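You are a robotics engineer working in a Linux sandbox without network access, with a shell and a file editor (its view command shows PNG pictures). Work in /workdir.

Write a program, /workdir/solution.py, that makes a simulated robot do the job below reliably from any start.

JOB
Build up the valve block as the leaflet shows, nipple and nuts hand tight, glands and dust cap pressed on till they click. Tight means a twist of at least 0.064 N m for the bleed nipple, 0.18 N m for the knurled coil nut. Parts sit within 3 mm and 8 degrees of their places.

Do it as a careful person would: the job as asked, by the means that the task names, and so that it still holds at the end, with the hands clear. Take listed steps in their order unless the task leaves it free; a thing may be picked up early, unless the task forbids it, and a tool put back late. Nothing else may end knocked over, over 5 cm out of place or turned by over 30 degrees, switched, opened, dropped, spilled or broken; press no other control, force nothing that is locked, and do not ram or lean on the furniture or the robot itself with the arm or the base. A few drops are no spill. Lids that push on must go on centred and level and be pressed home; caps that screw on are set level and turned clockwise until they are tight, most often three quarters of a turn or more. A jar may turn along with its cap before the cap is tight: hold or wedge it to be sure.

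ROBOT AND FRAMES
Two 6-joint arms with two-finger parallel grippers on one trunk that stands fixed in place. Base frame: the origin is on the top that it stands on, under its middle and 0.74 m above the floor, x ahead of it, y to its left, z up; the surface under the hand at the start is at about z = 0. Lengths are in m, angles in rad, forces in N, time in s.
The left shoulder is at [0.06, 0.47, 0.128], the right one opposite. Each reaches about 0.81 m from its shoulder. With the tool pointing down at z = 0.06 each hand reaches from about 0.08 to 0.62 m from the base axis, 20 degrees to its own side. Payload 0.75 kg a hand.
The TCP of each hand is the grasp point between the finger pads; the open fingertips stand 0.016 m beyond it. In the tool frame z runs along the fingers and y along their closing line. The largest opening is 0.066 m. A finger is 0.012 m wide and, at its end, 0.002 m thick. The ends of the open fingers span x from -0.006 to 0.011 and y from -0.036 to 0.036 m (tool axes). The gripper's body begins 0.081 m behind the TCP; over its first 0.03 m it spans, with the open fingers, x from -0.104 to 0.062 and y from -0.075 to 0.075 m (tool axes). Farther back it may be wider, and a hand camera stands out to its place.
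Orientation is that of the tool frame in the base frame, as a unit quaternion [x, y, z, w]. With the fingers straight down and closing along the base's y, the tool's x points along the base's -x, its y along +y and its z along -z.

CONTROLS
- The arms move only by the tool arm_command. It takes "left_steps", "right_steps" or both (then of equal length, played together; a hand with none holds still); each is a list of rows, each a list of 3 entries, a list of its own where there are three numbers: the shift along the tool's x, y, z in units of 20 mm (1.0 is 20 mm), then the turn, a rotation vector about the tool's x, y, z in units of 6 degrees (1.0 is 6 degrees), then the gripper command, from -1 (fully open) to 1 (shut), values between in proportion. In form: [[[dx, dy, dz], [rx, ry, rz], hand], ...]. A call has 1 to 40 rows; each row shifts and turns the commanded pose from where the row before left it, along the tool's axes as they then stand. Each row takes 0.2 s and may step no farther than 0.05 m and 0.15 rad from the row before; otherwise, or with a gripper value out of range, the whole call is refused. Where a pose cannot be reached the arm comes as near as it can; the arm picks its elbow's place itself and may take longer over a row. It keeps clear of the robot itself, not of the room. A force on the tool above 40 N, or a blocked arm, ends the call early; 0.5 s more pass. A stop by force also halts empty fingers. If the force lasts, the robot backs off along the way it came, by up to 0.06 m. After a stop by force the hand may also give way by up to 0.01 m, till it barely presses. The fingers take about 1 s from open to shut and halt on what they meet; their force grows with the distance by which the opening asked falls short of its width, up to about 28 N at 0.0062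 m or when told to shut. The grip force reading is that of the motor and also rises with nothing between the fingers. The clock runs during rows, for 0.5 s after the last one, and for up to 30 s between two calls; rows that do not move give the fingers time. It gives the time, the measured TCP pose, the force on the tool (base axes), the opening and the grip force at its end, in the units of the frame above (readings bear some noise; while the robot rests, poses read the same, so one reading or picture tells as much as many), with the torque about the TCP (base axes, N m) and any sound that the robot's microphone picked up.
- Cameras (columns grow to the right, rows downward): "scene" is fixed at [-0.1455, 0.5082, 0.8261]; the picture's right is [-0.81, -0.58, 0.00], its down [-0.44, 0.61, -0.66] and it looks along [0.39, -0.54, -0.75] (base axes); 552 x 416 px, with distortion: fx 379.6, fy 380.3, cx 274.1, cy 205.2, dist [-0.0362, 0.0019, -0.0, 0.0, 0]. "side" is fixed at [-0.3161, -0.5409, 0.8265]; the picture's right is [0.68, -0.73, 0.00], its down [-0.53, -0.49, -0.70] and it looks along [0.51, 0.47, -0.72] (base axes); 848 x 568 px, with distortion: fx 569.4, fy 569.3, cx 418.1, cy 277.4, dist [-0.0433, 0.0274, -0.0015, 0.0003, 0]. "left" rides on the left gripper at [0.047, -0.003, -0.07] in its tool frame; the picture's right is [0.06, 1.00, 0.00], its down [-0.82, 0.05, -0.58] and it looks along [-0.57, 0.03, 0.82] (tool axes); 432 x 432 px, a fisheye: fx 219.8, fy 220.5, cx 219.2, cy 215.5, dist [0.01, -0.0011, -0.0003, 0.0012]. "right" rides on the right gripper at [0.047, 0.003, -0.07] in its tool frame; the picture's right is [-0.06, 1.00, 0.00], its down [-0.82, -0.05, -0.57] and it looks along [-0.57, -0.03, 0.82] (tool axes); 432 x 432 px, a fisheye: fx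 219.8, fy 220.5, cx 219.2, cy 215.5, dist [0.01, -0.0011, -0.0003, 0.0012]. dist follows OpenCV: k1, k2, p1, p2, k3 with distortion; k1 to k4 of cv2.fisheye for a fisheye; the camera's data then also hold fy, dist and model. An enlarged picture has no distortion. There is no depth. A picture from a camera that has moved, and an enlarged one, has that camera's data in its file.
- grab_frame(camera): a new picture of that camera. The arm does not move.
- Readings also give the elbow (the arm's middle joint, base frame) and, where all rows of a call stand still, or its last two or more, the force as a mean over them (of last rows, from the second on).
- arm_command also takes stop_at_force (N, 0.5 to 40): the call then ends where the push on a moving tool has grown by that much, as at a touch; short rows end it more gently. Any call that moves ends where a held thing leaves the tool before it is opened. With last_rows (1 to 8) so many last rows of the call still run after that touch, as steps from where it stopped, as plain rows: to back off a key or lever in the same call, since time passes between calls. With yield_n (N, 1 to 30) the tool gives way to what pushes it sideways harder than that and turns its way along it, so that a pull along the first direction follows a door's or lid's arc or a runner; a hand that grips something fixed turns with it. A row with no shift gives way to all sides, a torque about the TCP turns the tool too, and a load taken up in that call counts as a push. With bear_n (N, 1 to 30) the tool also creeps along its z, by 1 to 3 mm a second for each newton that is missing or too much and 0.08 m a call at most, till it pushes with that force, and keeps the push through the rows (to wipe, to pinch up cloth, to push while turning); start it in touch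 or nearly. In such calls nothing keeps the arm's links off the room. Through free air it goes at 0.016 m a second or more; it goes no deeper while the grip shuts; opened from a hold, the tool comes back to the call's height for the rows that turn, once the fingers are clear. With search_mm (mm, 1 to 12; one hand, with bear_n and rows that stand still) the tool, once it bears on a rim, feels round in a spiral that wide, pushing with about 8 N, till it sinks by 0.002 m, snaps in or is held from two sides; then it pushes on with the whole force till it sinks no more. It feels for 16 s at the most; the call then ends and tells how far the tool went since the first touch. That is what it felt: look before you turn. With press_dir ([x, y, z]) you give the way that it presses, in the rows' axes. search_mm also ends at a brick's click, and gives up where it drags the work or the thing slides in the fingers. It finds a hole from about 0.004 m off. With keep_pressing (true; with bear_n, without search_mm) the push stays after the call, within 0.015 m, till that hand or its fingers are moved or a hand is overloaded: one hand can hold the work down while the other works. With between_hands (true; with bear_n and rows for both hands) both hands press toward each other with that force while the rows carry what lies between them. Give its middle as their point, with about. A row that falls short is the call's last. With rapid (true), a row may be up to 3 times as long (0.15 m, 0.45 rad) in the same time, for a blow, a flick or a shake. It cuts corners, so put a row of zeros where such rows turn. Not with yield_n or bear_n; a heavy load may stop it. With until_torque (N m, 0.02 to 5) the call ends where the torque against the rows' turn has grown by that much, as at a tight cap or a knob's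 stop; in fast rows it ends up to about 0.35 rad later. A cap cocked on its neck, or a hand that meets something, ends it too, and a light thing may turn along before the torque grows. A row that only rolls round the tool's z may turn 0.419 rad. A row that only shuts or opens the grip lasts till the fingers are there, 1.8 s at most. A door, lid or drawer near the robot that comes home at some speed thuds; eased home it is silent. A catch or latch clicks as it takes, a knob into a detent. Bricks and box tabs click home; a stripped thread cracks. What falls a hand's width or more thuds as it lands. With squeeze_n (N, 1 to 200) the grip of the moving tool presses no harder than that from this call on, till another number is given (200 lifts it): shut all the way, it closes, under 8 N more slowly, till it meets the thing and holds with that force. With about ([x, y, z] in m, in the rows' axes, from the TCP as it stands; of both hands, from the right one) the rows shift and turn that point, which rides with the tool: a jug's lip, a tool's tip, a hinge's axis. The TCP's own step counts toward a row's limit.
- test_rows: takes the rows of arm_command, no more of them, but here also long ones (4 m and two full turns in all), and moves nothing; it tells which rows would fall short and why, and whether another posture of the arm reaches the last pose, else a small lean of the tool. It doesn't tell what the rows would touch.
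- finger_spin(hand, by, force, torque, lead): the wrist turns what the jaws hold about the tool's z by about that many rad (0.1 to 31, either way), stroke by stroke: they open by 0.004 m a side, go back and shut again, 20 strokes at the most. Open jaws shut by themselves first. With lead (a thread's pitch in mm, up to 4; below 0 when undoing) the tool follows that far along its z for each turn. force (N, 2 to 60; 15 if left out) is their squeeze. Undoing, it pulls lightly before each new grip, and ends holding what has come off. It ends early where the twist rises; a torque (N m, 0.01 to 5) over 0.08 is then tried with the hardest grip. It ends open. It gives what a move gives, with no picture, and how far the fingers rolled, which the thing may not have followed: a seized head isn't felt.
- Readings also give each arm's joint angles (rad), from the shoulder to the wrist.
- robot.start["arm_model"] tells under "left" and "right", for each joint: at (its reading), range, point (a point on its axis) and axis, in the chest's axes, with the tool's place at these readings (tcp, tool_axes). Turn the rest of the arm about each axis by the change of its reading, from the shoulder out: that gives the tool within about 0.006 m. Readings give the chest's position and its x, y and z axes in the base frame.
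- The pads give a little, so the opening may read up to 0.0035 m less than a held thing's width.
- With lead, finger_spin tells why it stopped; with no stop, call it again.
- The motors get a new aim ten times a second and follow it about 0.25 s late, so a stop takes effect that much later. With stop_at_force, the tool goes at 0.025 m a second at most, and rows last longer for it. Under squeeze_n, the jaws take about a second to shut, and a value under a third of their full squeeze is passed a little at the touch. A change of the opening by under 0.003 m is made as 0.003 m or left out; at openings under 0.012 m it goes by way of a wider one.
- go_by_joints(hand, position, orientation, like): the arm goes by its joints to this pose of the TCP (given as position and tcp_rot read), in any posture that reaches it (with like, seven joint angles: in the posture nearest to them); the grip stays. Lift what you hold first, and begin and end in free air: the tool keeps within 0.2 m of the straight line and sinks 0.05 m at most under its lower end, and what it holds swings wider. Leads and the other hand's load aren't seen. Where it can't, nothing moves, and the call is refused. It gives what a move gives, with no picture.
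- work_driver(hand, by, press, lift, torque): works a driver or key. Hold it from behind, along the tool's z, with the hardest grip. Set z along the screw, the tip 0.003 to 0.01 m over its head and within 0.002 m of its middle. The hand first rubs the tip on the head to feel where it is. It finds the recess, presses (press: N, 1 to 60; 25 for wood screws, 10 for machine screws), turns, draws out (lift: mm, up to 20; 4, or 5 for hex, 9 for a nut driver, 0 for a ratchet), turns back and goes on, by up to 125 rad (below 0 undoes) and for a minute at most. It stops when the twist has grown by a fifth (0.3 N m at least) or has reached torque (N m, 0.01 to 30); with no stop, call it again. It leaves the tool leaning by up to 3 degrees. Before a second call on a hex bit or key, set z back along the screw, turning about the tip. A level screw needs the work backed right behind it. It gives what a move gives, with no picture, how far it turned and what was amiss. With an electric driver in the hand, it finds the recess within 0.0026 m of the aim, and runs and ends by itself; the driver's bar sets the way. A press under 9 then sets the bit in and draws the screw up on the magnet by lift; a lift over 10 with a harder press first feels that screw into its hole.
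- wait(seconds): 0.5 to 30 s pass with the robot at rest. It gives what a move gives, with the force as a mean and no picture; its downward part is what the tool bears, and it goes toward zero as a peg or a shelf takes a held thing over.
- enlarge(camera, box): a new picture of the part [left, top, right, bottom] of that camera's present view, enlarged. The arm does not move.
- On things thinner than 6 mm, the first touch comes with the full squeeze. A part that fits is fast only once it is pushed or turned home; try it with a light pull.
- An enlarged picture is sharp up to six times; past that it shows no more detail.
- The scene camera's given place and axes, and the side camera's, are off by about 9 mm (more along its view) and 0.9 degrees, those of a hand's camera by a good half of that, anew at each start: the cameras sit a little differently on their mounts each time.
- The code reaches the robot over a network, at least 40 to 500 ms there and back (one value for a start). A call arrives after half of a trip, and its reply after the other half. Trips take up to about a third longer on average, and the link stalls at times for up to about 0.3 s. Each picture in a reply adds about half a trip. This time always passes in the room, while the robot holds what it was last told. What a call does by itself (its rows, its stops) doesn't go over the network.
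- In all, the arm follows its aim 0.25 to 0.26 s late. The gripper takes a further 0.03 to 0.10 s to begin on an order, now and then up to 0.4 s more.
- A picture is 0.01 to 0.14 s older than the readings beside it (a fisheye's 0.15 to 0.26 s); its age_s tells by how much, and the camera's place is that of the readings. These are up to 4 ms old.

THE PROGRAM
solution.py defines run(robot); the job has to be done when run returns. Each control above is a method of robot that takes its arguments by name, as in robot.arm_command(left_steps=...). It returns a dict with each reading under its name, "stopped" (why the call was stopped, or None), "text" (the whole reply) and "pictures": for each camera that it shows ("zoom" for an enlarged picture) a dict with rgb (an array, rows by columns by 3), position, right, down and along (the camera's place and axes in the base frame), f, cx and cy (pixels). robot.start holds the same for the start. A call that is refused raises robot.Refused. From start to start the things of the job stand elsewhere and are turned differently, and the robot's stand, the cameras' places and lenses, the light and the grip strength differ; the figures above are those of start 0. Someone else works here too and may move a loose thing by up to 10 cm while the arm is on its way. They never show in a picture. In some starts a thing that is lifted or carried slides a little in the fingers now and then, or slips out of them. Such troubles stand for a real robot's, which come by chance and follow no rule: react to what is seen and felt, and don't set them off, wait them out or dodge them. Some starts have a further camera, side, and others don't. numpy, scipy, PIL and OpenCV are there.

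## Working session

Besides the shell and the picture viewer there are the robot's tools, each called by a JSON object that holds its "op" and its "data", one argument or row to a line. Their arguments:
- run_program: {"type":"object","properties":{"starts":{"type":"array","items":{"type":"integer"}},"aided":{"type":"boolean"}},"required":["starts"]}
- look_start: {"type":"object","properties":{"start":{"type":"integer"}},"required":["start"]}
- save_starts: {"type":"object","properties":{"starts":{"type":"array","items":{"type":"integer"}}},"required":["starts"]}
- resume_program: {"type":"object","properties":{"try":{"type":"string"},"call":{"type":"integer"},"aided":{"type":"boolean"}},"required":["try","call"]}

Start 0 reads:
clock: 0.0
left_position: [0.2696, 0.3199, 0.3532]
left_tcp_rot: [0.0, 1.0, 0.004, -0.006]
left_force: [0.6, 0.1, -1.0]
left_wrist_torque: [-0.01, 0.02, 0.01]
left_opening: 0.0661
left_finger_force: 0.0
left_joint angles: [0.62, -0.244, 0.0, 1.405, 0.002, 1.995, 0.62]
left_elbow: [0.0481, 0.4781, 0.4339]
right_position: [0.3005, -0.4695, 0.325]
right_tcp_rot: [-0.002, 1.0, 0.0, -0.005]
right_force: [0.0, -0.1, -0.4]
right_wrist_torque: [0.0, 0.01, 0.04]
right_opening: 0.0661
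right_finger_force: 0.0
right_joint angles: [0.002, -0.333, 0.0, 1.587, 0.0, 1.901, -0.002]
right_elbow: [0.0179, -0.4701, 0.4309]
chest position: [0.0, -0.0, 0.128]
chest axes: [[1.0, 0.0, 0.0], [0.0, 1.0, 0.0], [0.0, 0.0, 1.0]]
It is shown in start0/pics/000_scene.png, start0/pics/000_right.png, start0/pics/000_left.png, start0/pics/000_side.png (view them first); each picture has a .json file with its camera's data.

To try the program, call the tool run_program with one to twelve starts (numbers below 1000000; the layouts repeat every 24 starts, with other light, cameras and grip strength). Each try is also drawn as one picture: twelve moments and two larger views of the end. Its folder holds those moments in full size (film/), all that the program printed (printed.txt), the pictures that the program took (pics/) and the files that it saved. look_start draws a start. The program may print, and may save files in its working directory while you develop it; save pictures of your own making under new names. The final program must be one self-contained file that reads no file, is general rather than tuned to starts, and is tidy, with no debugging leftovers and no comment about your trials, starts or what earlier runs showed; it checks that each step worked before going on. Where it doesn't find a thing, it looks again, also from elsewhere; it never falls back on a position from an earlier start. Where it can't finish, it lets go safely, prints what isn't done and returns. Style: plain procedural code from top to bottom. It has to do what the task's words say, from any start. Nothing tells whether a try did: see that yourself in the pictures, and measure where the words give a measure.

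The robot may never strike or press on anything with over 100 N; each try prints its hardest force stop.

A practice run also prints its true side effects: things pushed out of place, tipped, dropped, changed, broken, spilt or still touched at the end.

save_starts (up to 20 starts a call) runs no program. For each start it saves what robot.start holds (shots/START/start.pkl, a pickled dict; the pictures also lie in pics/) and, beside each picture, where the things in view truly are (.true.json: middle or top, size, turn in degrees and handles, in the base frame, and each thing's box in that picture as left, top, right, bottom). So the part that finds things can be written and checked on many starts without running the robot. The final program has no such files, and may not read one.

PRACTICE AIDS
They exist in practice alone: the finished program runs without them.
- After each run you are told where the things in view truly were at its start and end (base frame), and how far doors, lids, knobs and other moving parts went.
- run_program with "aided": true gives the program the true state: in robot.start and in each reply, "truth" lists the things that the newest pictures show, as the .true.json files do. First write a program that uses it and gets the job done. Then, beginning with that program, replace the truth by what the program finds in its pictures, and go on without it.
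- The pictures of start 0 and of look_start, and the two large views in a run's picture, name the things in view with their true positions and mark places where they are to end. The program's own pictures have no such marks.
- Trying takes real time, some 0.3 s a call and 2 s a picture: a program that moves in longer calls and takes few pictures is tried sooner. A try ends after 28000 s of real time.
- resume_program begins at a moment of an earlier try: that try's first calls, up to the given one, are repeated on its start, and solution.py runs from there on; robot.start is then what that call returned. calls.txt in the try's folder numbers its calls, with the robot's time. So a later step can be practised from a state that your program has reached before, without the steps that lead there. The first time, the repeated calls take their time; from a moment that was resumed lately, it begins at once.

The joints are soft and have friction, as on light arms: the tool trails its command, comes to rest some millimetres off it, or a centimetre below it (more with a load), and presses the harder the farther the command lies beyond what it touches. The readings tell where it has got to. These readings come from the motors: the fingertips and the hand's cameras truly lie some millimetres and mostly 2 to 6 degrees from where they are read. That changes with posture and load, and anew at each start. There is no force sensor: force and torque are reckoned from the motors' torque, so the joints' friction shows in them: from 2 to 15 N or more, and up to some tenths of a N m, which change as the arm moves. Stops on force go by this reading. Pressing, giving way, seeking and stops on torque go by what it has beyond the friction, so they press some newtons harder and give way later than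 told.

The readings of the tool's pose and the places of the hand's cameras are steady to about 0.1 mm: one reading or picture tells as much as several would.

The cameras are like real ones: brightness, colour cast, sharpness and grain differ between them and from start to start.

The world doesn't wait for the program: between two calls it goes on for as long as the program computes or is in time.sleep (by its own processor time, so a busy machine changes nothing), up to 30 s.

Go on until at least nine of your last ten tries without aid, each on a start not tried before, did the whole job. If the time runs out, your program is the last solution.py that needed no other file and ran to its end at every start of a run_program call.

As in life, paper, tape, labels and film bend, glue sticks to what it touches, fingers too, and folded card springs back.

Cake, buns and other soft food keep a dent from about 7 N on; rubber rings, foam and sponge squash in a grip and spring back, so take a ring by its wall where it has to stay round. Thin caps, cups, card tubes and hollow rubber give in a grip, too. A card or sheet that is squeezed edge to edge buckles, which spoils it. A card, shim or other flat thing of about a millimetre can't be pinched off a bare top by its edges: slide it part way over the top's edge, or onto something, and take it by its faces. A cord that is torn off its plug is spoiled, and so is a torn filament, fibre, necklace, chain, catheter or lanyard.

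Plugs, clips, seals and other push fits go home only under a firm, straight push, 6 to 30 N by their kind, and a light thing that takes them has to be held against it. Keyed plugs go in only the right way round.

```bash
cd /workdir; ls -laR . | head -100; nproc; free -g; python3 -c "import cv2, scipy, numpy; print(cv2.__version__, scipy.__version__, numpy.__version__)"; python3 --version
```

```text
.:
total 16
drwxr-xr-x  4 agent agent 4096 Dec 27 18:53 .
drwxr-xr-x 22 root  root  4096 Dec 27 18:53 ..
drwxr-xr-x  2 agent agent 4096 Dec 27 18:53 pics
drwxr-xr-x  3 agent agent 4096 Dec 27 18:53 start0

./pics:
total 8
drwxr-xr-x 2 agent agent 4096 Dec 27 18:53 .
drwxr-xr-x 4 agent agent 4096 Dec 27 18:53 ..

./start0:
total 12
drwxr-xr-x 3 agent agent 4096 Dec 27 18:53 .
drwxr-xr-x 4 agent agent 4096 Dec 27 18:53 ..
drwxr-xr-x 2 agent agent 4096 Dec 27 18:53 pics

./start0/pics:
total 1480
drwxr-xr-x 2 agent agent   4096 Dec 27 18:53 .
drwxr-xr-x 3 agent agent   4096 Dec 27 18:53 ..
-rw-r--r-- 1 agent agent    271 Jan  1  1970 000_left.json
-rw-r--r-- 1 agent agent 292906 Jan  1  1970 000_left.png
-rw-r--r-- 1 agent agent    274 Jan  1  1970 000_right.json
-rw-r--r-- 1 agent agent 277131 Jan  1  1970 000_right.png
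-rw-r--r-- 1 agent agent    273 Jan  1  1970 000_scene.json
-rw-r--r-- 1 agent agent 332363 Jan  1  1970 000_scene.png
-rw-r--r-- 1 agent agent    278 Jan  1  1970 000_side.json
-rw-r--r-- 1 agent agent 580466 Jan  1  1970 000_side.png
2
               total        used        free      shared  buff/cache   available
Mem:               3           0           3           0           0           3
Swap:              0           0           0
4.12.0 1.16.1 2.3.5
Python 3.13.15
```

View /workdir/start0/pics/000_scene.png

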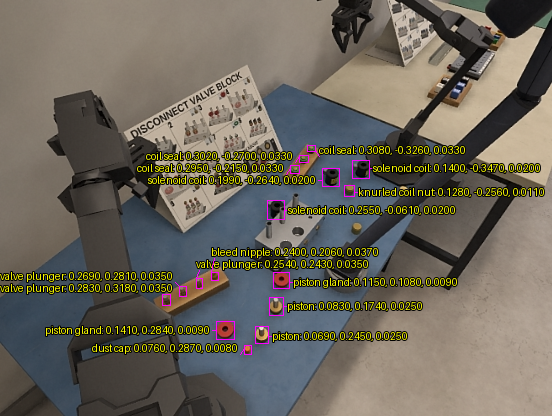

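View /workdir/start0/pics/000_side.png

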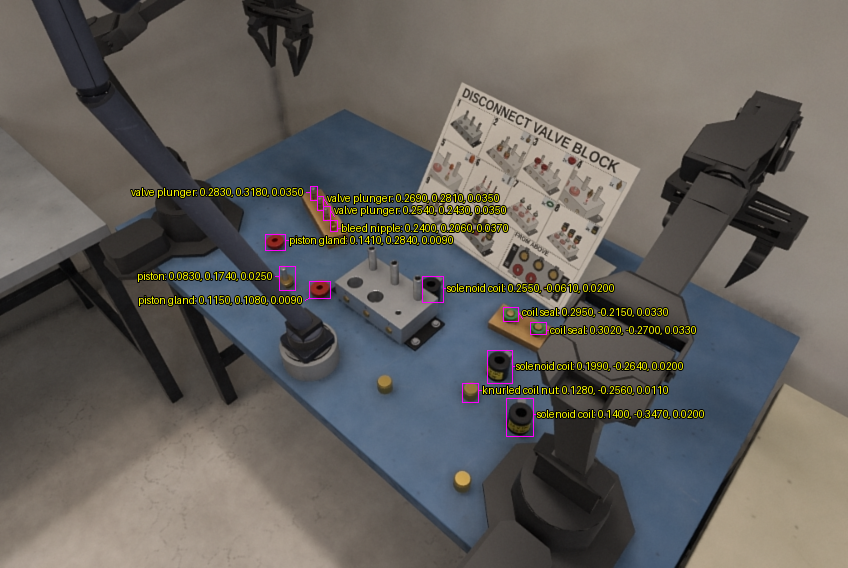

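View /workdir/start0/pics/000_left.png

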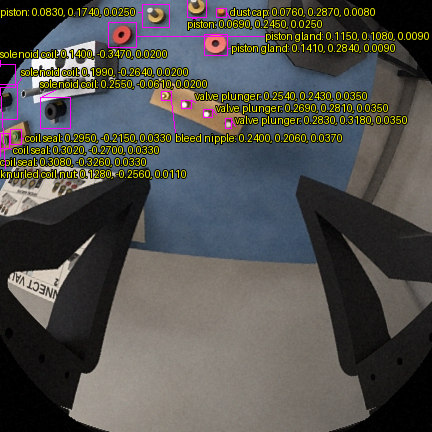

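View /workdir/start0/pics/000_right.png

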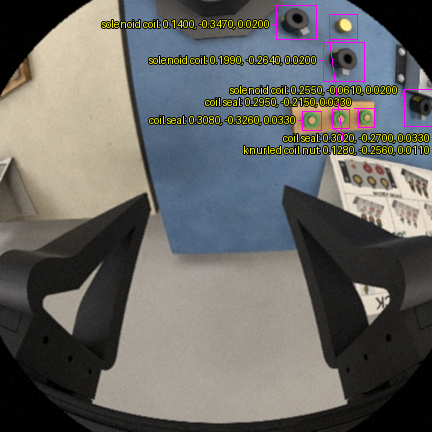

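```bash
cd /workdir; cat start0/pics/*.json; cat > solution.py <<'EOF'
def run(robot):
    s = robot.start
    for k, v in s.items():
        if k != 'pictures':
            print(k, ':', v)
    for k, v in s['pictures'].items():
        print(k, {a: b for a, b in v.items() if a != 'rgb'})
    for box in ([410, 70, 650, 310], [440, 80, 560, 200], [530, 120, 650, 240], [410, 140, 530, 260], [490, 190, 610, 310], [320, 230, 460, 370], [250,170,370,310],[450,290,570,450]):
        r = robot.enlarge(camera='side', box=box)
    print(r['text'])
    print({a: b for a, b in r['pictures']['zoom'].items() if a != 'rgb'})
    for box in ([120, 60, 290, 230],[240,180,340,280],[140,250,300,360]):
        r = robot.enlarge(camera='scene', box=box)
EOF
```

```text
{"position": [0.2231, 0.3163, 0.4241], "right": [-0.0592, 0.9982, 0.0081], "down": [0.823, 0.0442, 0.5664], "along": [0.565, 0.0402, -0.8241], "f": 219.8, "cx": 219.2, "cy": 215.5, "fy": 220.5, "dist": [0.01, -0.0011, -0.0003, 0.0012], "model": "fisheye", "age_s": 0.172}{"position": [0.2541, -0.4665, 0.3956], "right": [0.0581, 0.9983, 0.0003], "down": [0.8228, -0.048, 0.5664], "along": [0.5655, -0.0326, -0.8241], "f": 219.8, "cx": 219.2, "cy": 215.5, "fy": 220.5, "dist": [0.01, -0.0011, -0.0003, 0.0012], "model": "fisheye", "age_s": 0.207}{"position": [-0.1455, 0.5082, 0.8261], "right": [-0.8122, -0.5833, 0.0], "down": [-0.4361, 0.6072, -0.6642], "along": [0.3874, -0.5395, -0.7476], "f": 379.6, "cx": 274.1, "cy": 205.2, "fy": 380.3, "dist": [-0.0362, 0.0019, -0.0, 0.0, 0], "model": "radial", "age_s": 0.034}{"position": [-0.3161, -0.5409, 0.8265], "right": [0.6804, -0.7328, 0.0], "down": [-0.5267, -0.489, -0.6953], "along": [0.5095, 0.4731, -0.7187], "f": 569.4, "cx": 418.1, "cy": 277.4, "fy": 569.3, "dist": [-0.0433, 0.0274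, -0.0015, 0.0003, 0], "model": "radial", "age_s": 0.025}
```

{"op": "run_program", "data": {
  "starts": [0],
  "aided": true
}}

```text
start 0: the program ran to its end; ended at 1 s after 11 calls; force stops 0; side effects: none; picture: runs/001_start0/film.png
truly, at the start (base frame, m): piston middle [0.083, 0.174, 0.025], turned -103.0 degrees; piston middle [0.069, 0.245, 0.025], turned -79.0 degrees; valve plunger middle [0.283, 0.318, 0.035], turned -111.0 degrees; coil seal middle [0.295, -0.215, 0.033], turned -83.0 degrees; solenoid coil middle [0.255, -0.061, 0.02], turned -88.0 degrees; valve plunger middle [0.269, 0.281, 0.035], turned -111.0 degrees; coil seal middle [0.302, -0.27, 0.033], turned -83.0 degrees; solenoid coil middle [0.199, -0.264, 0.02], turned -93.0 degrees; valve plunger middle [0.254, 0.243, 0.035], turned -111.0 degrees; coil seal middle [0.308, -0.326, 0.033], turned -83.0 degrees; solenoid coil middle [0.14, -0.347, 0.02], turned -58.0 degrees; piston gland middle [0.115, 0.108, 0.009], turned -82.0 degrees; piston gland middle [0.141, 0.284, 0.009], turned -67.0 degrees; bleed nipple middle [0.24, 0.206, 0.037], turned -111.0 degrees; dust cap middle [0.076, 0.287, 0.008], turned -119.0 degrees; knurled coil nut middle [0.128, -0.256, 0.011], turned -117.0 degrees
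truly, at the end (base frame, m): piston middle [0.083, 0.174, 0.025], turned -103.0 degrees; piston middle [0.069, 0.245, 0.025], turned -79.0 degrees; valve plunger middle [0.283, 0.318, 0.035], turned -111.0 degrees; coil seal middle [0.295, -0.215, 0.033], turned -83.0 degrees; solenoid coil middle [0.255, -0.061, 0.02], turned -88.0 degrees; valve plunger middle [0.269, 0.281, 0.035], turned -111.0 degrees; coil seal middle [0.302, -0.27, 0.033], turned -83.0 degrees; solenoid coil middle [0.199, -0.264, 0.02], turned -93.0 degrees; valve plunger middle [0.254, 0.243, 0.035], turned -111.0 degrees; coil seal middle [0.308, -0.326, 0.033], turned -83.0 degrees; solenoid coil middle [0.14, -0.347, 0.02], turned -58.0 degrees; piston gland middle [0.115, 0.108, 0.009], turned -82.0 degrees; piston gland middle [0.141, 0.284, 0.009], turned -67.0 degrees; bleed nipple middle [0.24, 0.206, 0.037], turned -111.0 degrees; dust cap middle [0.076, 0.287, 0.008], turned -119.0 degrees; knurled coil nut middle [0.128, -0.256, 0.011], turned -117.0 degrees
], 'tcp': [0.2697, 0.3199, 0.2252], 'tool_axes': [[-0.9999, 0.0, 0.0114], [0.0001, 1.0, 0.0072], [-0.0114, 0.0072, -0.9999]]}, 'right': {'at': [0.00192, -0.33388, 0.0, 1.58633, 0.00052, 1.90084, -0.00157], 'range': [[-3.05433, 3.05433], [-1.81514, 1.22173], [0.0, 0.0], [0.03491, 3.10669], [-3.05433, 3.05433], [-1.8326, 2.19911], [-3.05433, 3.05433]], 'point': [[0.06, -0.47, -0.048], [0.06, -0.47, 0.0], [0.06, -0.47, 0.0], [0.018, -0.4701, 0.303], [0.2079, -0.4697, 0.3656], [0.3029, -0.4695, 0.3969], [0.3017, -0.4695, 0.2921]], 'axis': [[0.0, 0.0, 1.0], [-0.0019, 1.0, 0.0], [0.0, 0.0, 0.0], [-0.0019, 1.0, 0.0], [0.9498, 0.0018, 0.313], [-0.0021, 1.0, 0.0005], [-0.0117, 0.0005, -0.9999]], 'slides': [False, False, False, False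, False, False, False], 'tcp': [0.3006, -0.4694, 0.1971], 'tool_axes': [[-0.9999, -0.0028, 0.0109], [-0.0028, 1.0, 0.0006], [-0.0109, 0.0005, -0.9999]]}}
scene {'position': array([-0.1455,  0.5082,  0.8261]), 'right': array([-0.8122, -0.5833,  0.    ]), 'down': array([-0.4361,  0.6072, -0.6642]), 'along': array([ 0.3874, -0.5395, -0.7476]), 'f': 379.6, 'cx': 274.1, 'cy': 205.2, 'fy': 380.3, 'dist': array([-0.0362,  0.0019, -0.    ,  0.    ,  0.    ]), 'model': 'radial', 'age_s': 0.034}
right {'position': array([ 0.2541, -0.4665,  0.3956]), 'right': array([5.810e-02, 9.983e-01, 3.000e-04]), 'down': array([ 0.8228, -0.048 ,  0.5664]), 'along': array([ 0.5655, -0.0326, -0.8241]), 'f': 219.8, 'cx': 219.2, 'cy': 215.5, 'fy': 220.5, 'dist': array([ 0.01  , -0.0011, -0.0003,  0.0012]), 'model': 'fisheye', 'age_s': 0.207}
left {'position': array([0.2231, 0.3163, 0.4241]), 'right': array([-0.0592,  0.9982,  0.0081]), 'down': array([0.823 , 0.0442, 0.5664]), 'along': array([ 0.565 ,  0.0402, -0.8241]), 'f': 219.8, 'cx': 219.2, 'cy': 215.5, 'fy': 220.5, 'dist': array([ 0.01  , -0.0011, -0.0003,  0.0012]), 'model': 'fisheye', 'age_s': 0.172}
side {'position': array([-0.3161, -0.5409,  0.8265]), 'right': array([ 0.6804, -0.7328,  0.    ]), 'down': array([-0.5267, -0.489 , -0.6953]), 'along': array([ 0.5095,  0.4731, -0.7187]), 'f': 569.4, 'cx': 418.1, 'cy': 277.4, 'fy': 569.3, 'dist': array([-0.0433,  0.0274, -0.0015,  0.0003,  0.    ]), 'model': 'radial', 'age_s': 0.025}
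3.54 times; it has an f, cx and cy of its own
{'position': array([-0.3161, -0.5409,  0.8265]), 'right': array([ 0.6804, -0.7328,  0.    ]), 'down': array([-0.5267, -0.489 , -0.6953]), 'along': array([ 0.5095,  0.4731, -0.7187]), 'f': 2017.7, 'cx': 96.3, 'cy': -44.9, 'age_s': 0.036}
```

{"op": "save_starts", "data": {
  "starts": [0,1,2,3,4,5,6,7,8,9,10,11]
}}

```text
shots/0: start.pkl, pics/000_scene.true.json, pics/000_right.true.json, pics/000_left.true.json, pics/000_side.true.json
shots/1: start.pkl, pics/000_scene.true.json, pics/000_right.true.json, pics/000_left.true.json, pics/000_side.true.json
shots/2: start.pkl, pics/000_scene.true.json, pics/000_right.true.json, pics/000_left.true.json, pics/000_side.true.json
shots/3: start.pkl, pics/000_scene.true.json, pics/000_right.true.json, pics/000_left.true.json, pics/000_side.true.json
shots/4: start.pkl, pics/000_scene.true.json, pics/000_right.true.json, pics/000_left.true.json, pics/000_side.true.json
shots/5: start.pkl, pics/000_scene.true.json, pics/000_right.true.json, pics/000_left.true.json, pics/000_side.true.json
shots/6: start.pkl, pics/000_scene.true.json, pics/000_right.true.json, pics/000_left.true.json, pics/000_side.true.json
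shots/7: start.pkl, pics/000_scene.true.json, pics/000_right.true.json, pics/000_left.true.json, pics/000_side.true.json
shots/8: start.pkl, pics/000_scene.true.json, pics/000_right.true.json, pics/000_left.true.json, pics/000_side.true.json
shots/9: start.pkl, pics/000_scene.true.json, pics/000_right.true.json, pics/000_left.true.json, pics/000_side.true.json
shots/10: start.pkl, pics/000_scene.true.json, pics/000_right.true.json, pics/000_left.true.json, pics/000_side.true.json
shots/11: start.pkl, pics/000_scene.true.json, pics/000_right.true.json, pics/000_left.true.json, pics/000_side.true.json
```

```bash
cd /workdir; ls -R runs/001_start0; cat runs/001_start0/printed.txt | cut -c1-3000; cat runs/001_start0/calls.txt; cat shots/0/pics/000_side.true.json
```

```text
runs/001_start0:
calls.txt
film
film.png
pics
printed.txt
solution.py

runs/001_start0/film:
00_0s.png
01_0s.png
02_0s.png
03_0s.png
04_0s.png
05_0s.png
06_1s.png
07_1s.png
08_1s.png
09_1s.png
10_1s.png
11_1s.png

runs/001_start0/pics:
000_left.json
000_left.png
000_right.json
000_right.png
000_scene.json
000_scene.png
000_side.json
000_side.png
001_zoom.json
001_zoom.png
002_zoom.json
002_zoom.png
003_zoom.json
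003_zoom.png
004_zoom.json
004_zoom.png
005_zoom.json
005_zoom.png
006_zoom.json
006_zoom.png
007_zoom.json
007_zoom.png
008_zoom.json
008_zoom.png
009_zoom.json
009_zoom.png
010_zoom.json
010_zoom.png
011_zoom.json
011_zoom.png
stopped : None
text : clock: 0.0
left_position: [0.2696, 0.3199, 0.3532]
left_tcp_rot: [0.0, 1.0, 0.004, -0.006]
left_force: [0.6, 0.1, -1.0]
left_wrist_torque: [-0.01, 0.02, 0.01]
left_opening: 0.0661
left_finger_force: 0.0
left_joint angles: [0.62, -0.244, 0.0, 1.405, 0.002, 1.995, 0.62]
left_elbow: [0.0481, 0.4781, 0.4339]
right_position: [0.3005, -0.4695, 0.325]
right_tcp_rot: [-0.002, 1.0, 0.0, -0.005]
right_force: [0.0, -0.1, -0.4]
right_wrist_torque: [0.0, 0.01, 0.04]
right_opening: 0.0661
right_finger_force: 0.0
right_joint angles: [0.002, -0.333, 0.0, 1.587, 0.0, 1.901, -0.002]
right_elbow: [0.0179, -0.4701, 0.4309]
chest position: [0.0, -0.0, 0.128]
chest axes: [[1.0, 0.0, 0.0], [0.0, 1.0, 0.0], [0.0, 0.0, 1.0]]
clock : 0.0
left_position : [0.2696, 0.3199, 0.3532]
left_tcp_rot : [0.0, 1.0, 0.004, -0.006]
left_force : [0.6, 0.1, -1.0]
left_wrist_torque : [-0.01, 0.02, 0.01]
left_opening : 0.0661
left_finger_force : 0.0
left_joint angles : [0.62, -0.244, 0.0, 1.405, 0.002, 1.995, 0.62]
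left_elbow : [0.0481, 0.4781, 0.4339]
right_position : [0.3005, -0.4695, 0.325]
right_tcp_rot : [-0.002, 1.0, 0.0, -0.005]
right_force : [0.0, -0.1, -0.4]
right_wrist_torque : [0.0, 0.01, 0.04]
right_opening : 0.0661
right_finger_force : 0.0
right_joint angles : [0.002, -0.333, 0.0, 1.587, 0.0, 1.901, -0.002]
right_elbow : [0.0179, -0.4701, 0.4309]
chest position : [0.0, -0.0, 0.128]
chest axes : [[1.0, 0.0, 0.0], [0.0, 1.0, 0.0], [0.0, 0.0, 1.0]]
truth : [{'name': 'piston', 'centre': [0.083, 0.174, 0.025], 'size': [0.029, 0.029, 0.05], 'yaw': -103.0, 'tilt': 0, 'foot_top_z': [0.0, 0.05]}, {'name': 'piston', 'centre': [0.069, 0.245, 0.025], 'size': [0.029, 0.029, 0.05], 'yaw': -79.0, 'tilt': 0, 'foot_top_z': [0.0, 0.05]}, {'name': 'valve plunger', 'centre': [0.283, 0.318, 0.035], 'size': [0.01, 0.01, 0.046], 'yaw': -111.0, 'tilt': 0, 'foot_top_z': [0.012, 0.058]}, {'name': 'coil seal', 'centre': [0.295, -0.215, 0.033], 'size': [0.028, 0.028, 0.005], 'yaw': -83.0, 'tilt': 0, 'foot_top_z': [0.03, 0.035]}, {'name': 'solenoid coil', 'centre': [0.255, -0.061, 0.02], 'size': [0.038, 0.048, 0.04], 'yaw': -88.0, 'tilt': 0, 'foot_top_z': [0.0, 0.04]}, {'name': 'valve plunger', 'centre': [0.269, 0.281, 0.035], 'size': [0.01, 0.01, 0.046], 'yaw': -111.0, 'tilt': 0, 'foot_top_z': [0.012, 0.058]}, {'name': 'coil seal', 'centre': [0.302, -0.27, 0.033], 'size': [0.028, 0.028, 0.005], 'yaw': -83.0, 'tilt': 0, 'foot_top_z': [0.03, 0.035]}, {'name': 'solenoid coil', 'centre': [0.199, -0.264, 0.02], 'size': [0.038, 0.048, 0.04], 'yaw': -93.0, 'tilt': 0, 'foot_top_z': [0.0, 0.04]}, {'name': 'valve plunger', 'centre': [0.254, 0.243, 0.035], 'size': [0.01, 0.01, 0.046], 'yaw': -111.0, 'tilt': 0, 'foot_top_z': [0.012, 0.058]}, {'name': 'coil seal', 'centre': [0.308, -0.326, 0.033], 'size': [0.028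, 0.028, 0.005], 'yaw': -83.0, 'tilt': 0, 'foot_top_z': [0.03, 0.035]}, {'name': 'solenoid coil', 'centre': [0.14, -0.347, 0.02], 'size': [0.038, 0.048, 0.04], 'yaw': -58.0, 'tilt': 0, 'foot_top_z': [0.0, 0.04]}, {'name': 'piston gland', 'centre': [0.115, 0.108, 0.009], 'size': [0.038, 0.038, 0.017], 'yaw': -82.0, 'tilt': 0, 'foot_top_z': [0.0, 0.017]}, {'name': 'piston gland', 'centre': [0.141, 0.284, 0.009], 'size': [0.038, 0.038, 0.017], 'yaw': -67.0, 'tilt': 0, 'foot_top_z': [0.0, 0.017]}, {'name': 'bleed nipple', 'centre': [0.24, 0.206, 0.037], 'size': [0.014, 0.016, 0.032], 'yaw': -111.0, 'tilt': 0, 'foot_top_z': [0.021, 0.053]}, {'name': 'dust cap', 'centre': [0.076, 0.287, 0.008], 'size': [0.014, 0.014, 0.015], 'yaw': -119.0, 'tilt': 0, 'foot_top_z': [0.0, 0.015]}, {'name': 'knurled coil nut', 'centre': [0.128, -0.256, 0.011], 'size': [0.026, 0.026, 0.022], 'yaw': -117.0, 'tilt': 0, 'foot_top_z': [0.0, 0.022]}]
arm_model : {'left': {'at': [0.62029, -0.24347, 0.0, 1.40499, 0.0014, 1.99439, 0.61994], 'range': [[-3.05433, 3.05433], [-1.81514, 1.22173], [0.0, 0.0], [0.03491, 3.10669], [-3.05433, 3.05433], [-1.8326, 2.19911], [-3.05433, 3.05433]], 'point': [[0.06, 0.47, -0.048], [0.06, 0.47, 0.0], [0.06, 0.47, 0.0], [0.0482, 0.4784, 0.3055], [0.1975, 0.3718, 0.3851], [0.2721, 0.3185, 0.425], [0.2708, 0.3192, 0.3202]], 'axis': [[0.0, 0.0, -1.0], [0.5813, 0.8137, 0.0], [0.0, 0.0, 0.0], [0.5813, 0.8137, 0.0], [-0.7464, 0.5333, -0.398], [0.5817, 0.8134, -0.0012], [0.0122, -0.0072, 0.9999]], 'slides': [False, False, False, False, False, False, False], 'tcp': [0.2697, 0.3199, 0.2252], 'tool_axes': [[-0.9999, 0.0, 0.0114], [0.0001, 1.0, 0.0072], [-0.0114, 0.0072, -0.9999]]}, 'right': {'at': [0.00192, -0.33388, 0.0, 1.58633, 0.00052, 1.90084, -0.00157], 'range': [[-3.05433, 3.05433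], [-1.81514, 1.22173], [0.0, 0.0], [0.03491, 3.10669], [-3.05433, 3.05433], [-1.8326, 2.19911], [-3.05433, 3.05433]], 'point': [[0.06, -0.47, -0.048], [0.06, -0.47, 0.0], [0.06, -0.47, 0.0], [0.018, -0.4701, 0.303], [0.2079, -0.4697, 0.3656], [0.3029, -0.4695, 0.3969], [0.3017, -0.4695, 0.2921]], 'axis': [[0.0, 0.0, 1.0], [-0.0019, 1.0, 0.0], [0.0, 0.0, 0.0], [-0.0019, 1.0, 0.0], [0.9498, 0.0018, 0.313], [-0.0021, 1.0, 0.0005], [-0.0117, 0.0005, -0.9999]], 'slides': [False, False, False, False, False, False, False], 'tcp': [0.3006, -0.4694, 0.1971], 'tool_axes': [[-0.9999, -0.0028, 0.0109], [-0.0028, 1.0, 0.0006], [-0.0109, 0.0005, -0.9999]]}}
scene {'position': array([-0.1455,  0.5082,  0.8261]), 'right': array([-0.8122, -0.5833,  0.    ]), 'down': array([-0.4361,  0.6072, -0.6642]), 'along': array([ 0.3874, -0.5395, -0.7476]), 'f': 379.6, 'cx': 274.1, 'cy': 205.2, 'fy': 380.3, 'dist': array([-0.0362,  0.0019, -0.    ,  0.    ,  0.    ]), 'model': 'radial', 'age_s': 0.034}
right {'position': array([ 0.2541, -0.4665,  0.3956]), 'right': array([5.810e-02, 9.983e-01, 3.000e-04]), 'down': array([ 0.8228, -0.048 ,  0.5664]), 'along': array([ 0.5655, -0.0326, -0.8241]), 'f': 219.8, 'cx': 219.2, 'cy': 215.5, 'fy': 220.5, 'dist': array([ 0.01  , -0.0011, -0.0003,  0.0012]), 'model': 'fisheye', 'age_s': 0.207}
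left {'position': array([0.2231, 0.3163, 0.4241]), 'right': array([-0.0592,  0.9982,  0.0081]), 'down': array([0.823 , 0.0442, 0.5664]), 'along': array([ 0.565 ,  0.0402, -0.8241]), 'f': 219.8, 'cx': 219.2, 'cy': 215.5, 'fy': 220.5, 'dist': array([ 0.01  , -0.0011, -0.0003,  0.0012]), 'model': 'fisheye', 'age_s': 0.172}
side {'position': array([-0.3161, -0.5409,  0.8265]), 'right': array([ 0.6804, -0.7328,  0.    ]), 'down': array([-0.5267, -0.489 , -0.6953]), 'along': array([ 0.5095,  0.4731, -0.7187]), 'f': 569.4, 'cx': 418.1, 'cy': 277.4, 'fy': 569.3, 'dist': array([-0.0433,  0.0274, -0.0015,  0.0003,  0.    ]), 'model': 'radial', 'age_s': 0.025}
3.54 times; it has an f, cx and cy of its own
{'position': array([-0.3161, -0.5409,  0.8265]), 'right': array([ 0.6804, -0.7328,  0.    ]), 'down': array([-0.5267, -0.489 , -0.6953]), 'along': array([ 0.5095,  0.4731, -0.7187]), 'f': 2017.7, 'cx': 96.3, 'cy': -44.9, 'age_s': 0.036}
1 0.1 s enlarge
2 0.2 s enlarge
3 0.3 s enlarge
4 0.4 s enlarge
5 0.5 s enlarge
6 0.6 s enlarge
7 0.7 s enlarge
8 0.8 s enlarge
9 0.9 s enlarge
10 0.9 s enlarge
11 1.0 s enlarge
{"time_s": 0.0, "things": [{"name": "piston", "centre": [0.083, 0.174, 0.025], "size": [0.029, 0.029, 0.05], "yaw": -103.0, "tilt": 0, "foot_top_z": [0.0, 0.05], "box": [279, 266, 295, 290]}, {"name": "piston", "centre": [0.069, 0.245, 0.025], "size": [0.029, 0.029, 0.05], "yaw": -79.0, "tilt": 0, "foot_top_z": [0.0, 0.05]}, {"name": "valve plunger", "centre": [0.283, 0.318, 0.035], "size": [0.01, 0.01, 0.046], "yaw": -111.0, "tilt": 0, "foot_top_z": [0.012, 0.058], "box": [310, 186, 317, 200]}, {"name": "coil seal", "centre": [0.295, -0.215, 0.033], "size": [0.028, 0.028, 0.005], "yaw": -83.0, "tilt": 0, "foot_top_z": [0.03, 0.035], "box": [503, 307, 518, 321]}, {"name": "solenoid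 coil", "centre": [0.255, -0.061, 0.02], "size": [0.038, 0.048, 0.04], "yaw": -88.0, "tilt": 0, "foot_top_z": [0.0, 0.04], "box": [422, 276, 443, 302]}, {"name": "valve plunger", "centre": [0.269, 0.281, 0.035], "size": [0.01, 0.01, 0.046], "yaw": -111.0, "tilt": 0, "foot_top_z": [0.012, 0.058], "box": [317, 196, 323, 210]}, {"name": "coil seal", "centre": [0.302, -0.27, 0.033], "size": [0.028, 0.028, 0.005], "yaw": -83.0, "tilt": 0, "foot_top_z": [0.03, 0.035], "box": [530, 322, 546, 334]}, {"name": "solenoid coil", "centre": [0.199, -0.264, 0.02], "size": [0.038, 0.048, 0.04], "yaw": -93.0, "tilt": 0, "foot_top_z": [0.0, 0.04], "box": [487, 350, 512, 383]}, {"name": "valve plunger", "centre": [0.254, 0.243, 0.035], "size": [0.01, 0.01, 0.046], "yaw": -111.0, "tilt": 0, "foot_top_z": [0.012, 0.058], "box": [323, 206, 330, 220]}, {"name": "coil seal", "centre": [0.308, -0.326, 0.033], "size": [0.028, 0.028, 0.005], "yaw": -83.0, "tilt": 0, "foot_top_z": [0.03, 0.035]}, {"name": "solenoid coil", "centre": [0.14, -0.347, 0.02], "size": [0.038, 0.048, 0.04], "yaw": -58.0, "tilt": 0, "foot_top_z": [0.0, 0.04], "box": [506, 398, 533, 436]}, {"name": "piston gland", "centre": [0.115, 0.108, 0.009], "size": [0.038, 0.038, 0.017], "yaw": -82.0, "tilt": 0, "foot_top_z": [0.0, 0.017], "box": [309, 281, 330, 298]}, {"name": "piston gland", "centre": [0.141, 0.284, 0.009], "size": [0.038, 0.038, 0.017], "yaw": -67.0, "tilt": 0, "foot_top_z": [0.0, 0.017], "box": [265, 234, 285, 250]}, {"name": "bleed nipple", "centre": [0.24, 0.206, 0.037], "size": [0.014, 0.016, 0.032], "yaw": -111.0, "tilt": 0, "foot_top_z": [0.021, 0.053], "box": [330, 220, 337, 231]}, {"name": "dust cap", "centre": [0.076, 0.287, 0.008], "size": [0.014, 0.014, 0.015], "yaw": -119.0, "tilt": 0, "foot_top_z": [0.0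, 0.015]}, {"name": "knurled coil nut", "centre": [0.128, -0.256, 0.011], "size": [0.026, 0.026, 0.022], "yaw": -117.0, "tilt": 0, "foot_top_z": [0.0, 0.022], "box": [462, 383, 478, 402]}]}
```

View /workdir/runs/001_start0/film.png

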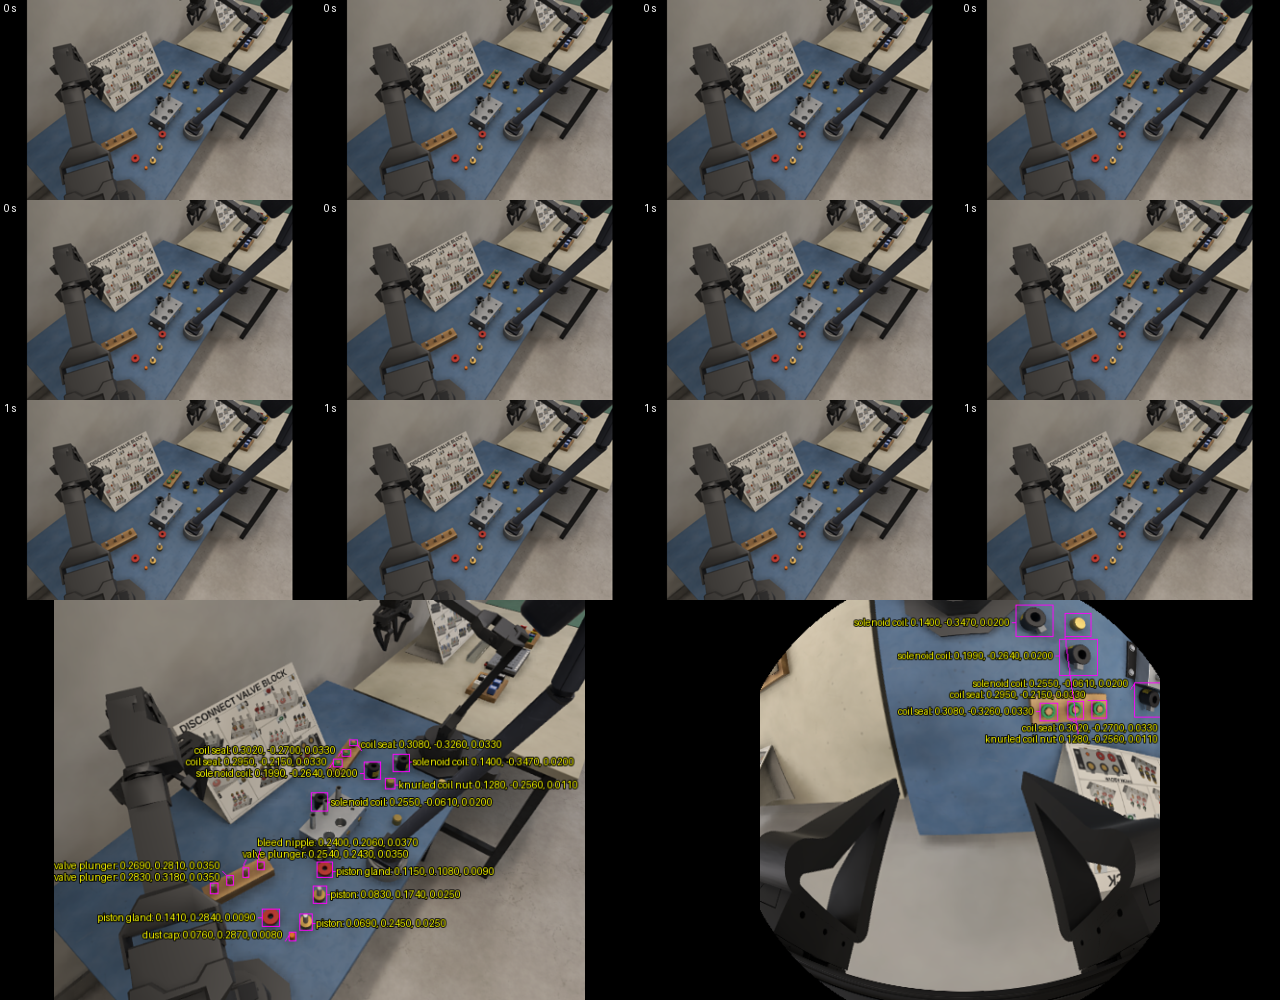

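View /workdir/runs/001_start0/pics/001_zoom.png

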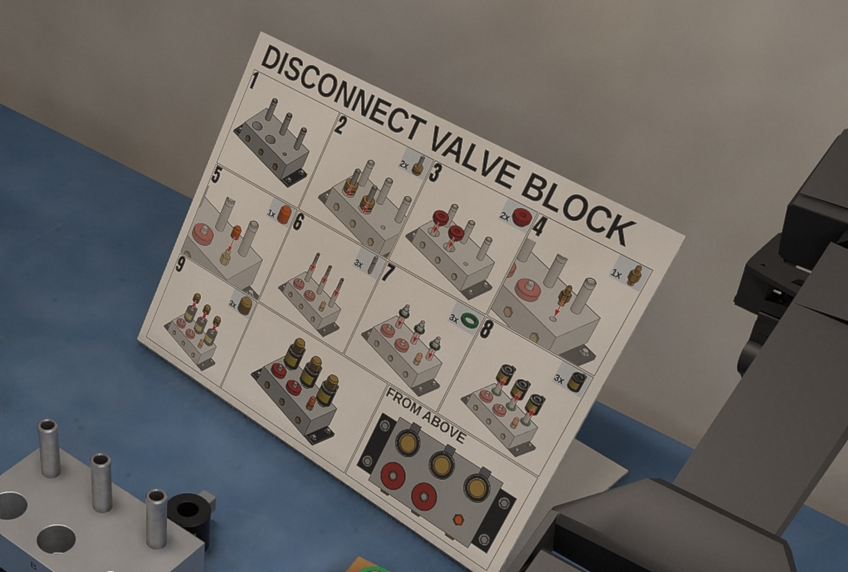

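View /workdir/runs/001_start0/pics/006_zoom.png

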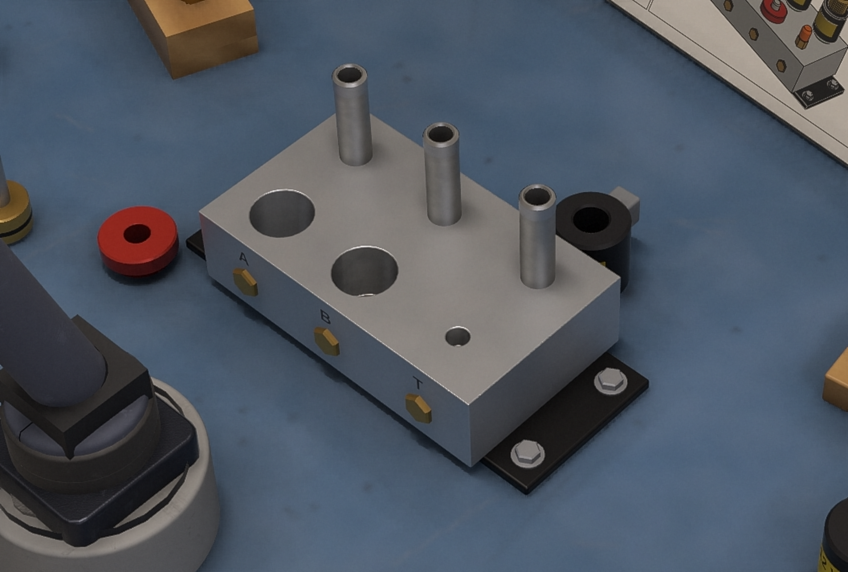

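View /workdir/runs/001_start0/pics/005_zoom.png

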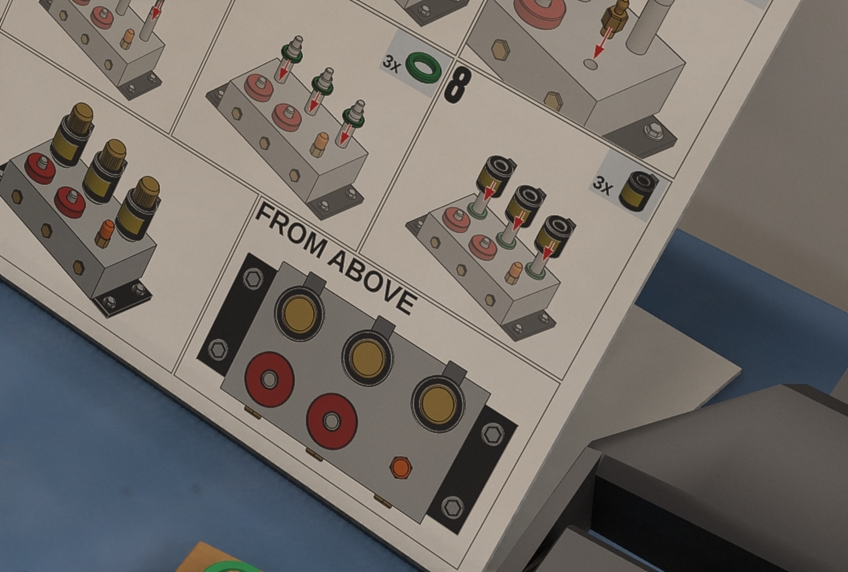

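View /workdir/runs/001_start0/pics/002_zoom.png

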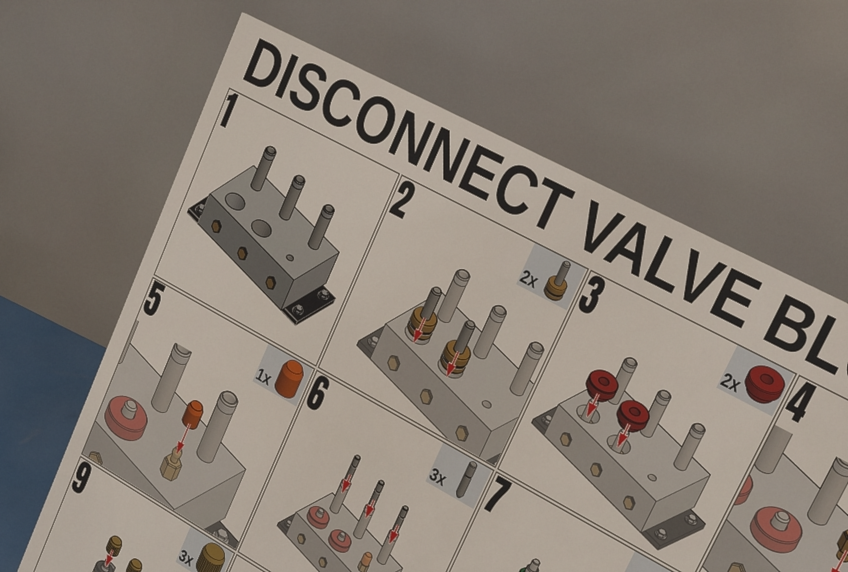

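View /workdir/runs/001_start0/pics/003_zoom.png

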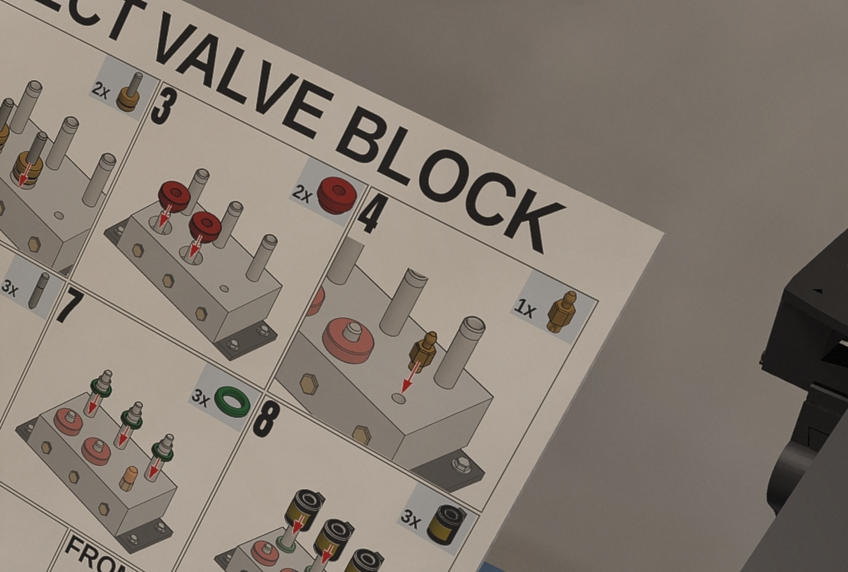

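View /workdir/runs/001_start0/pics/004_zoom.png

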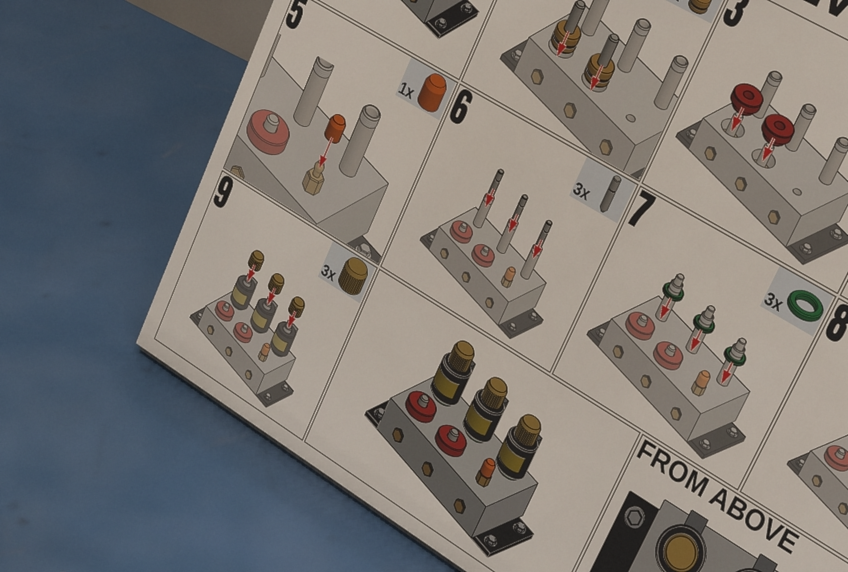

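View /workdir/runs/001_start0/pics/007_zoom.png

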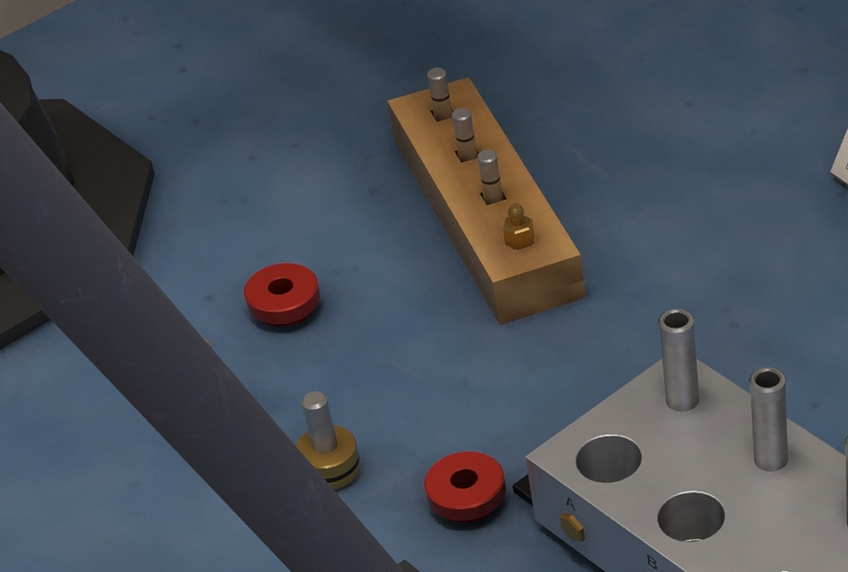

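View /workdir/runs/001_start0/pics/008_zoom.png

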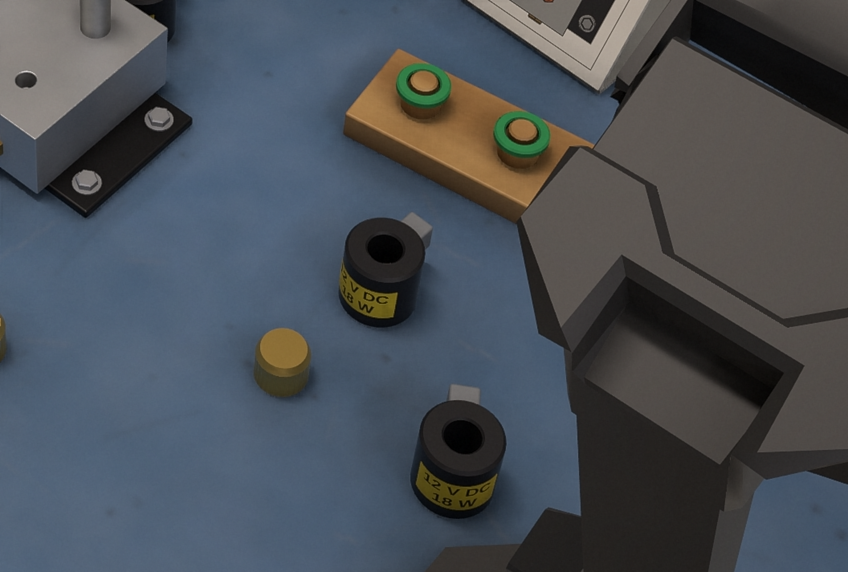

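View /workdir/runs/001_start0/pics/011_zoom.png

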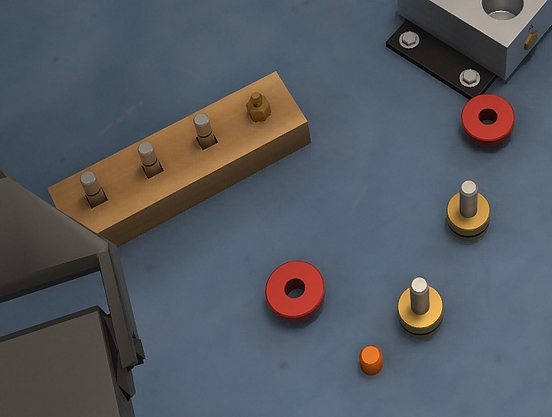

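{"op": "save_starts", "data": {
  "starts": [12,13]
}}

```text
shots/12: start.pkl, pics/000_scene.true.json, pics/000_right.true.json, pics/000_left.true.json, pics/000_side.true.json
shots/13: start.pkl, pics/000_scene.true.json, pics/000_right.true.json, pics/000_left.true.json, pics/000_side.true.json
```

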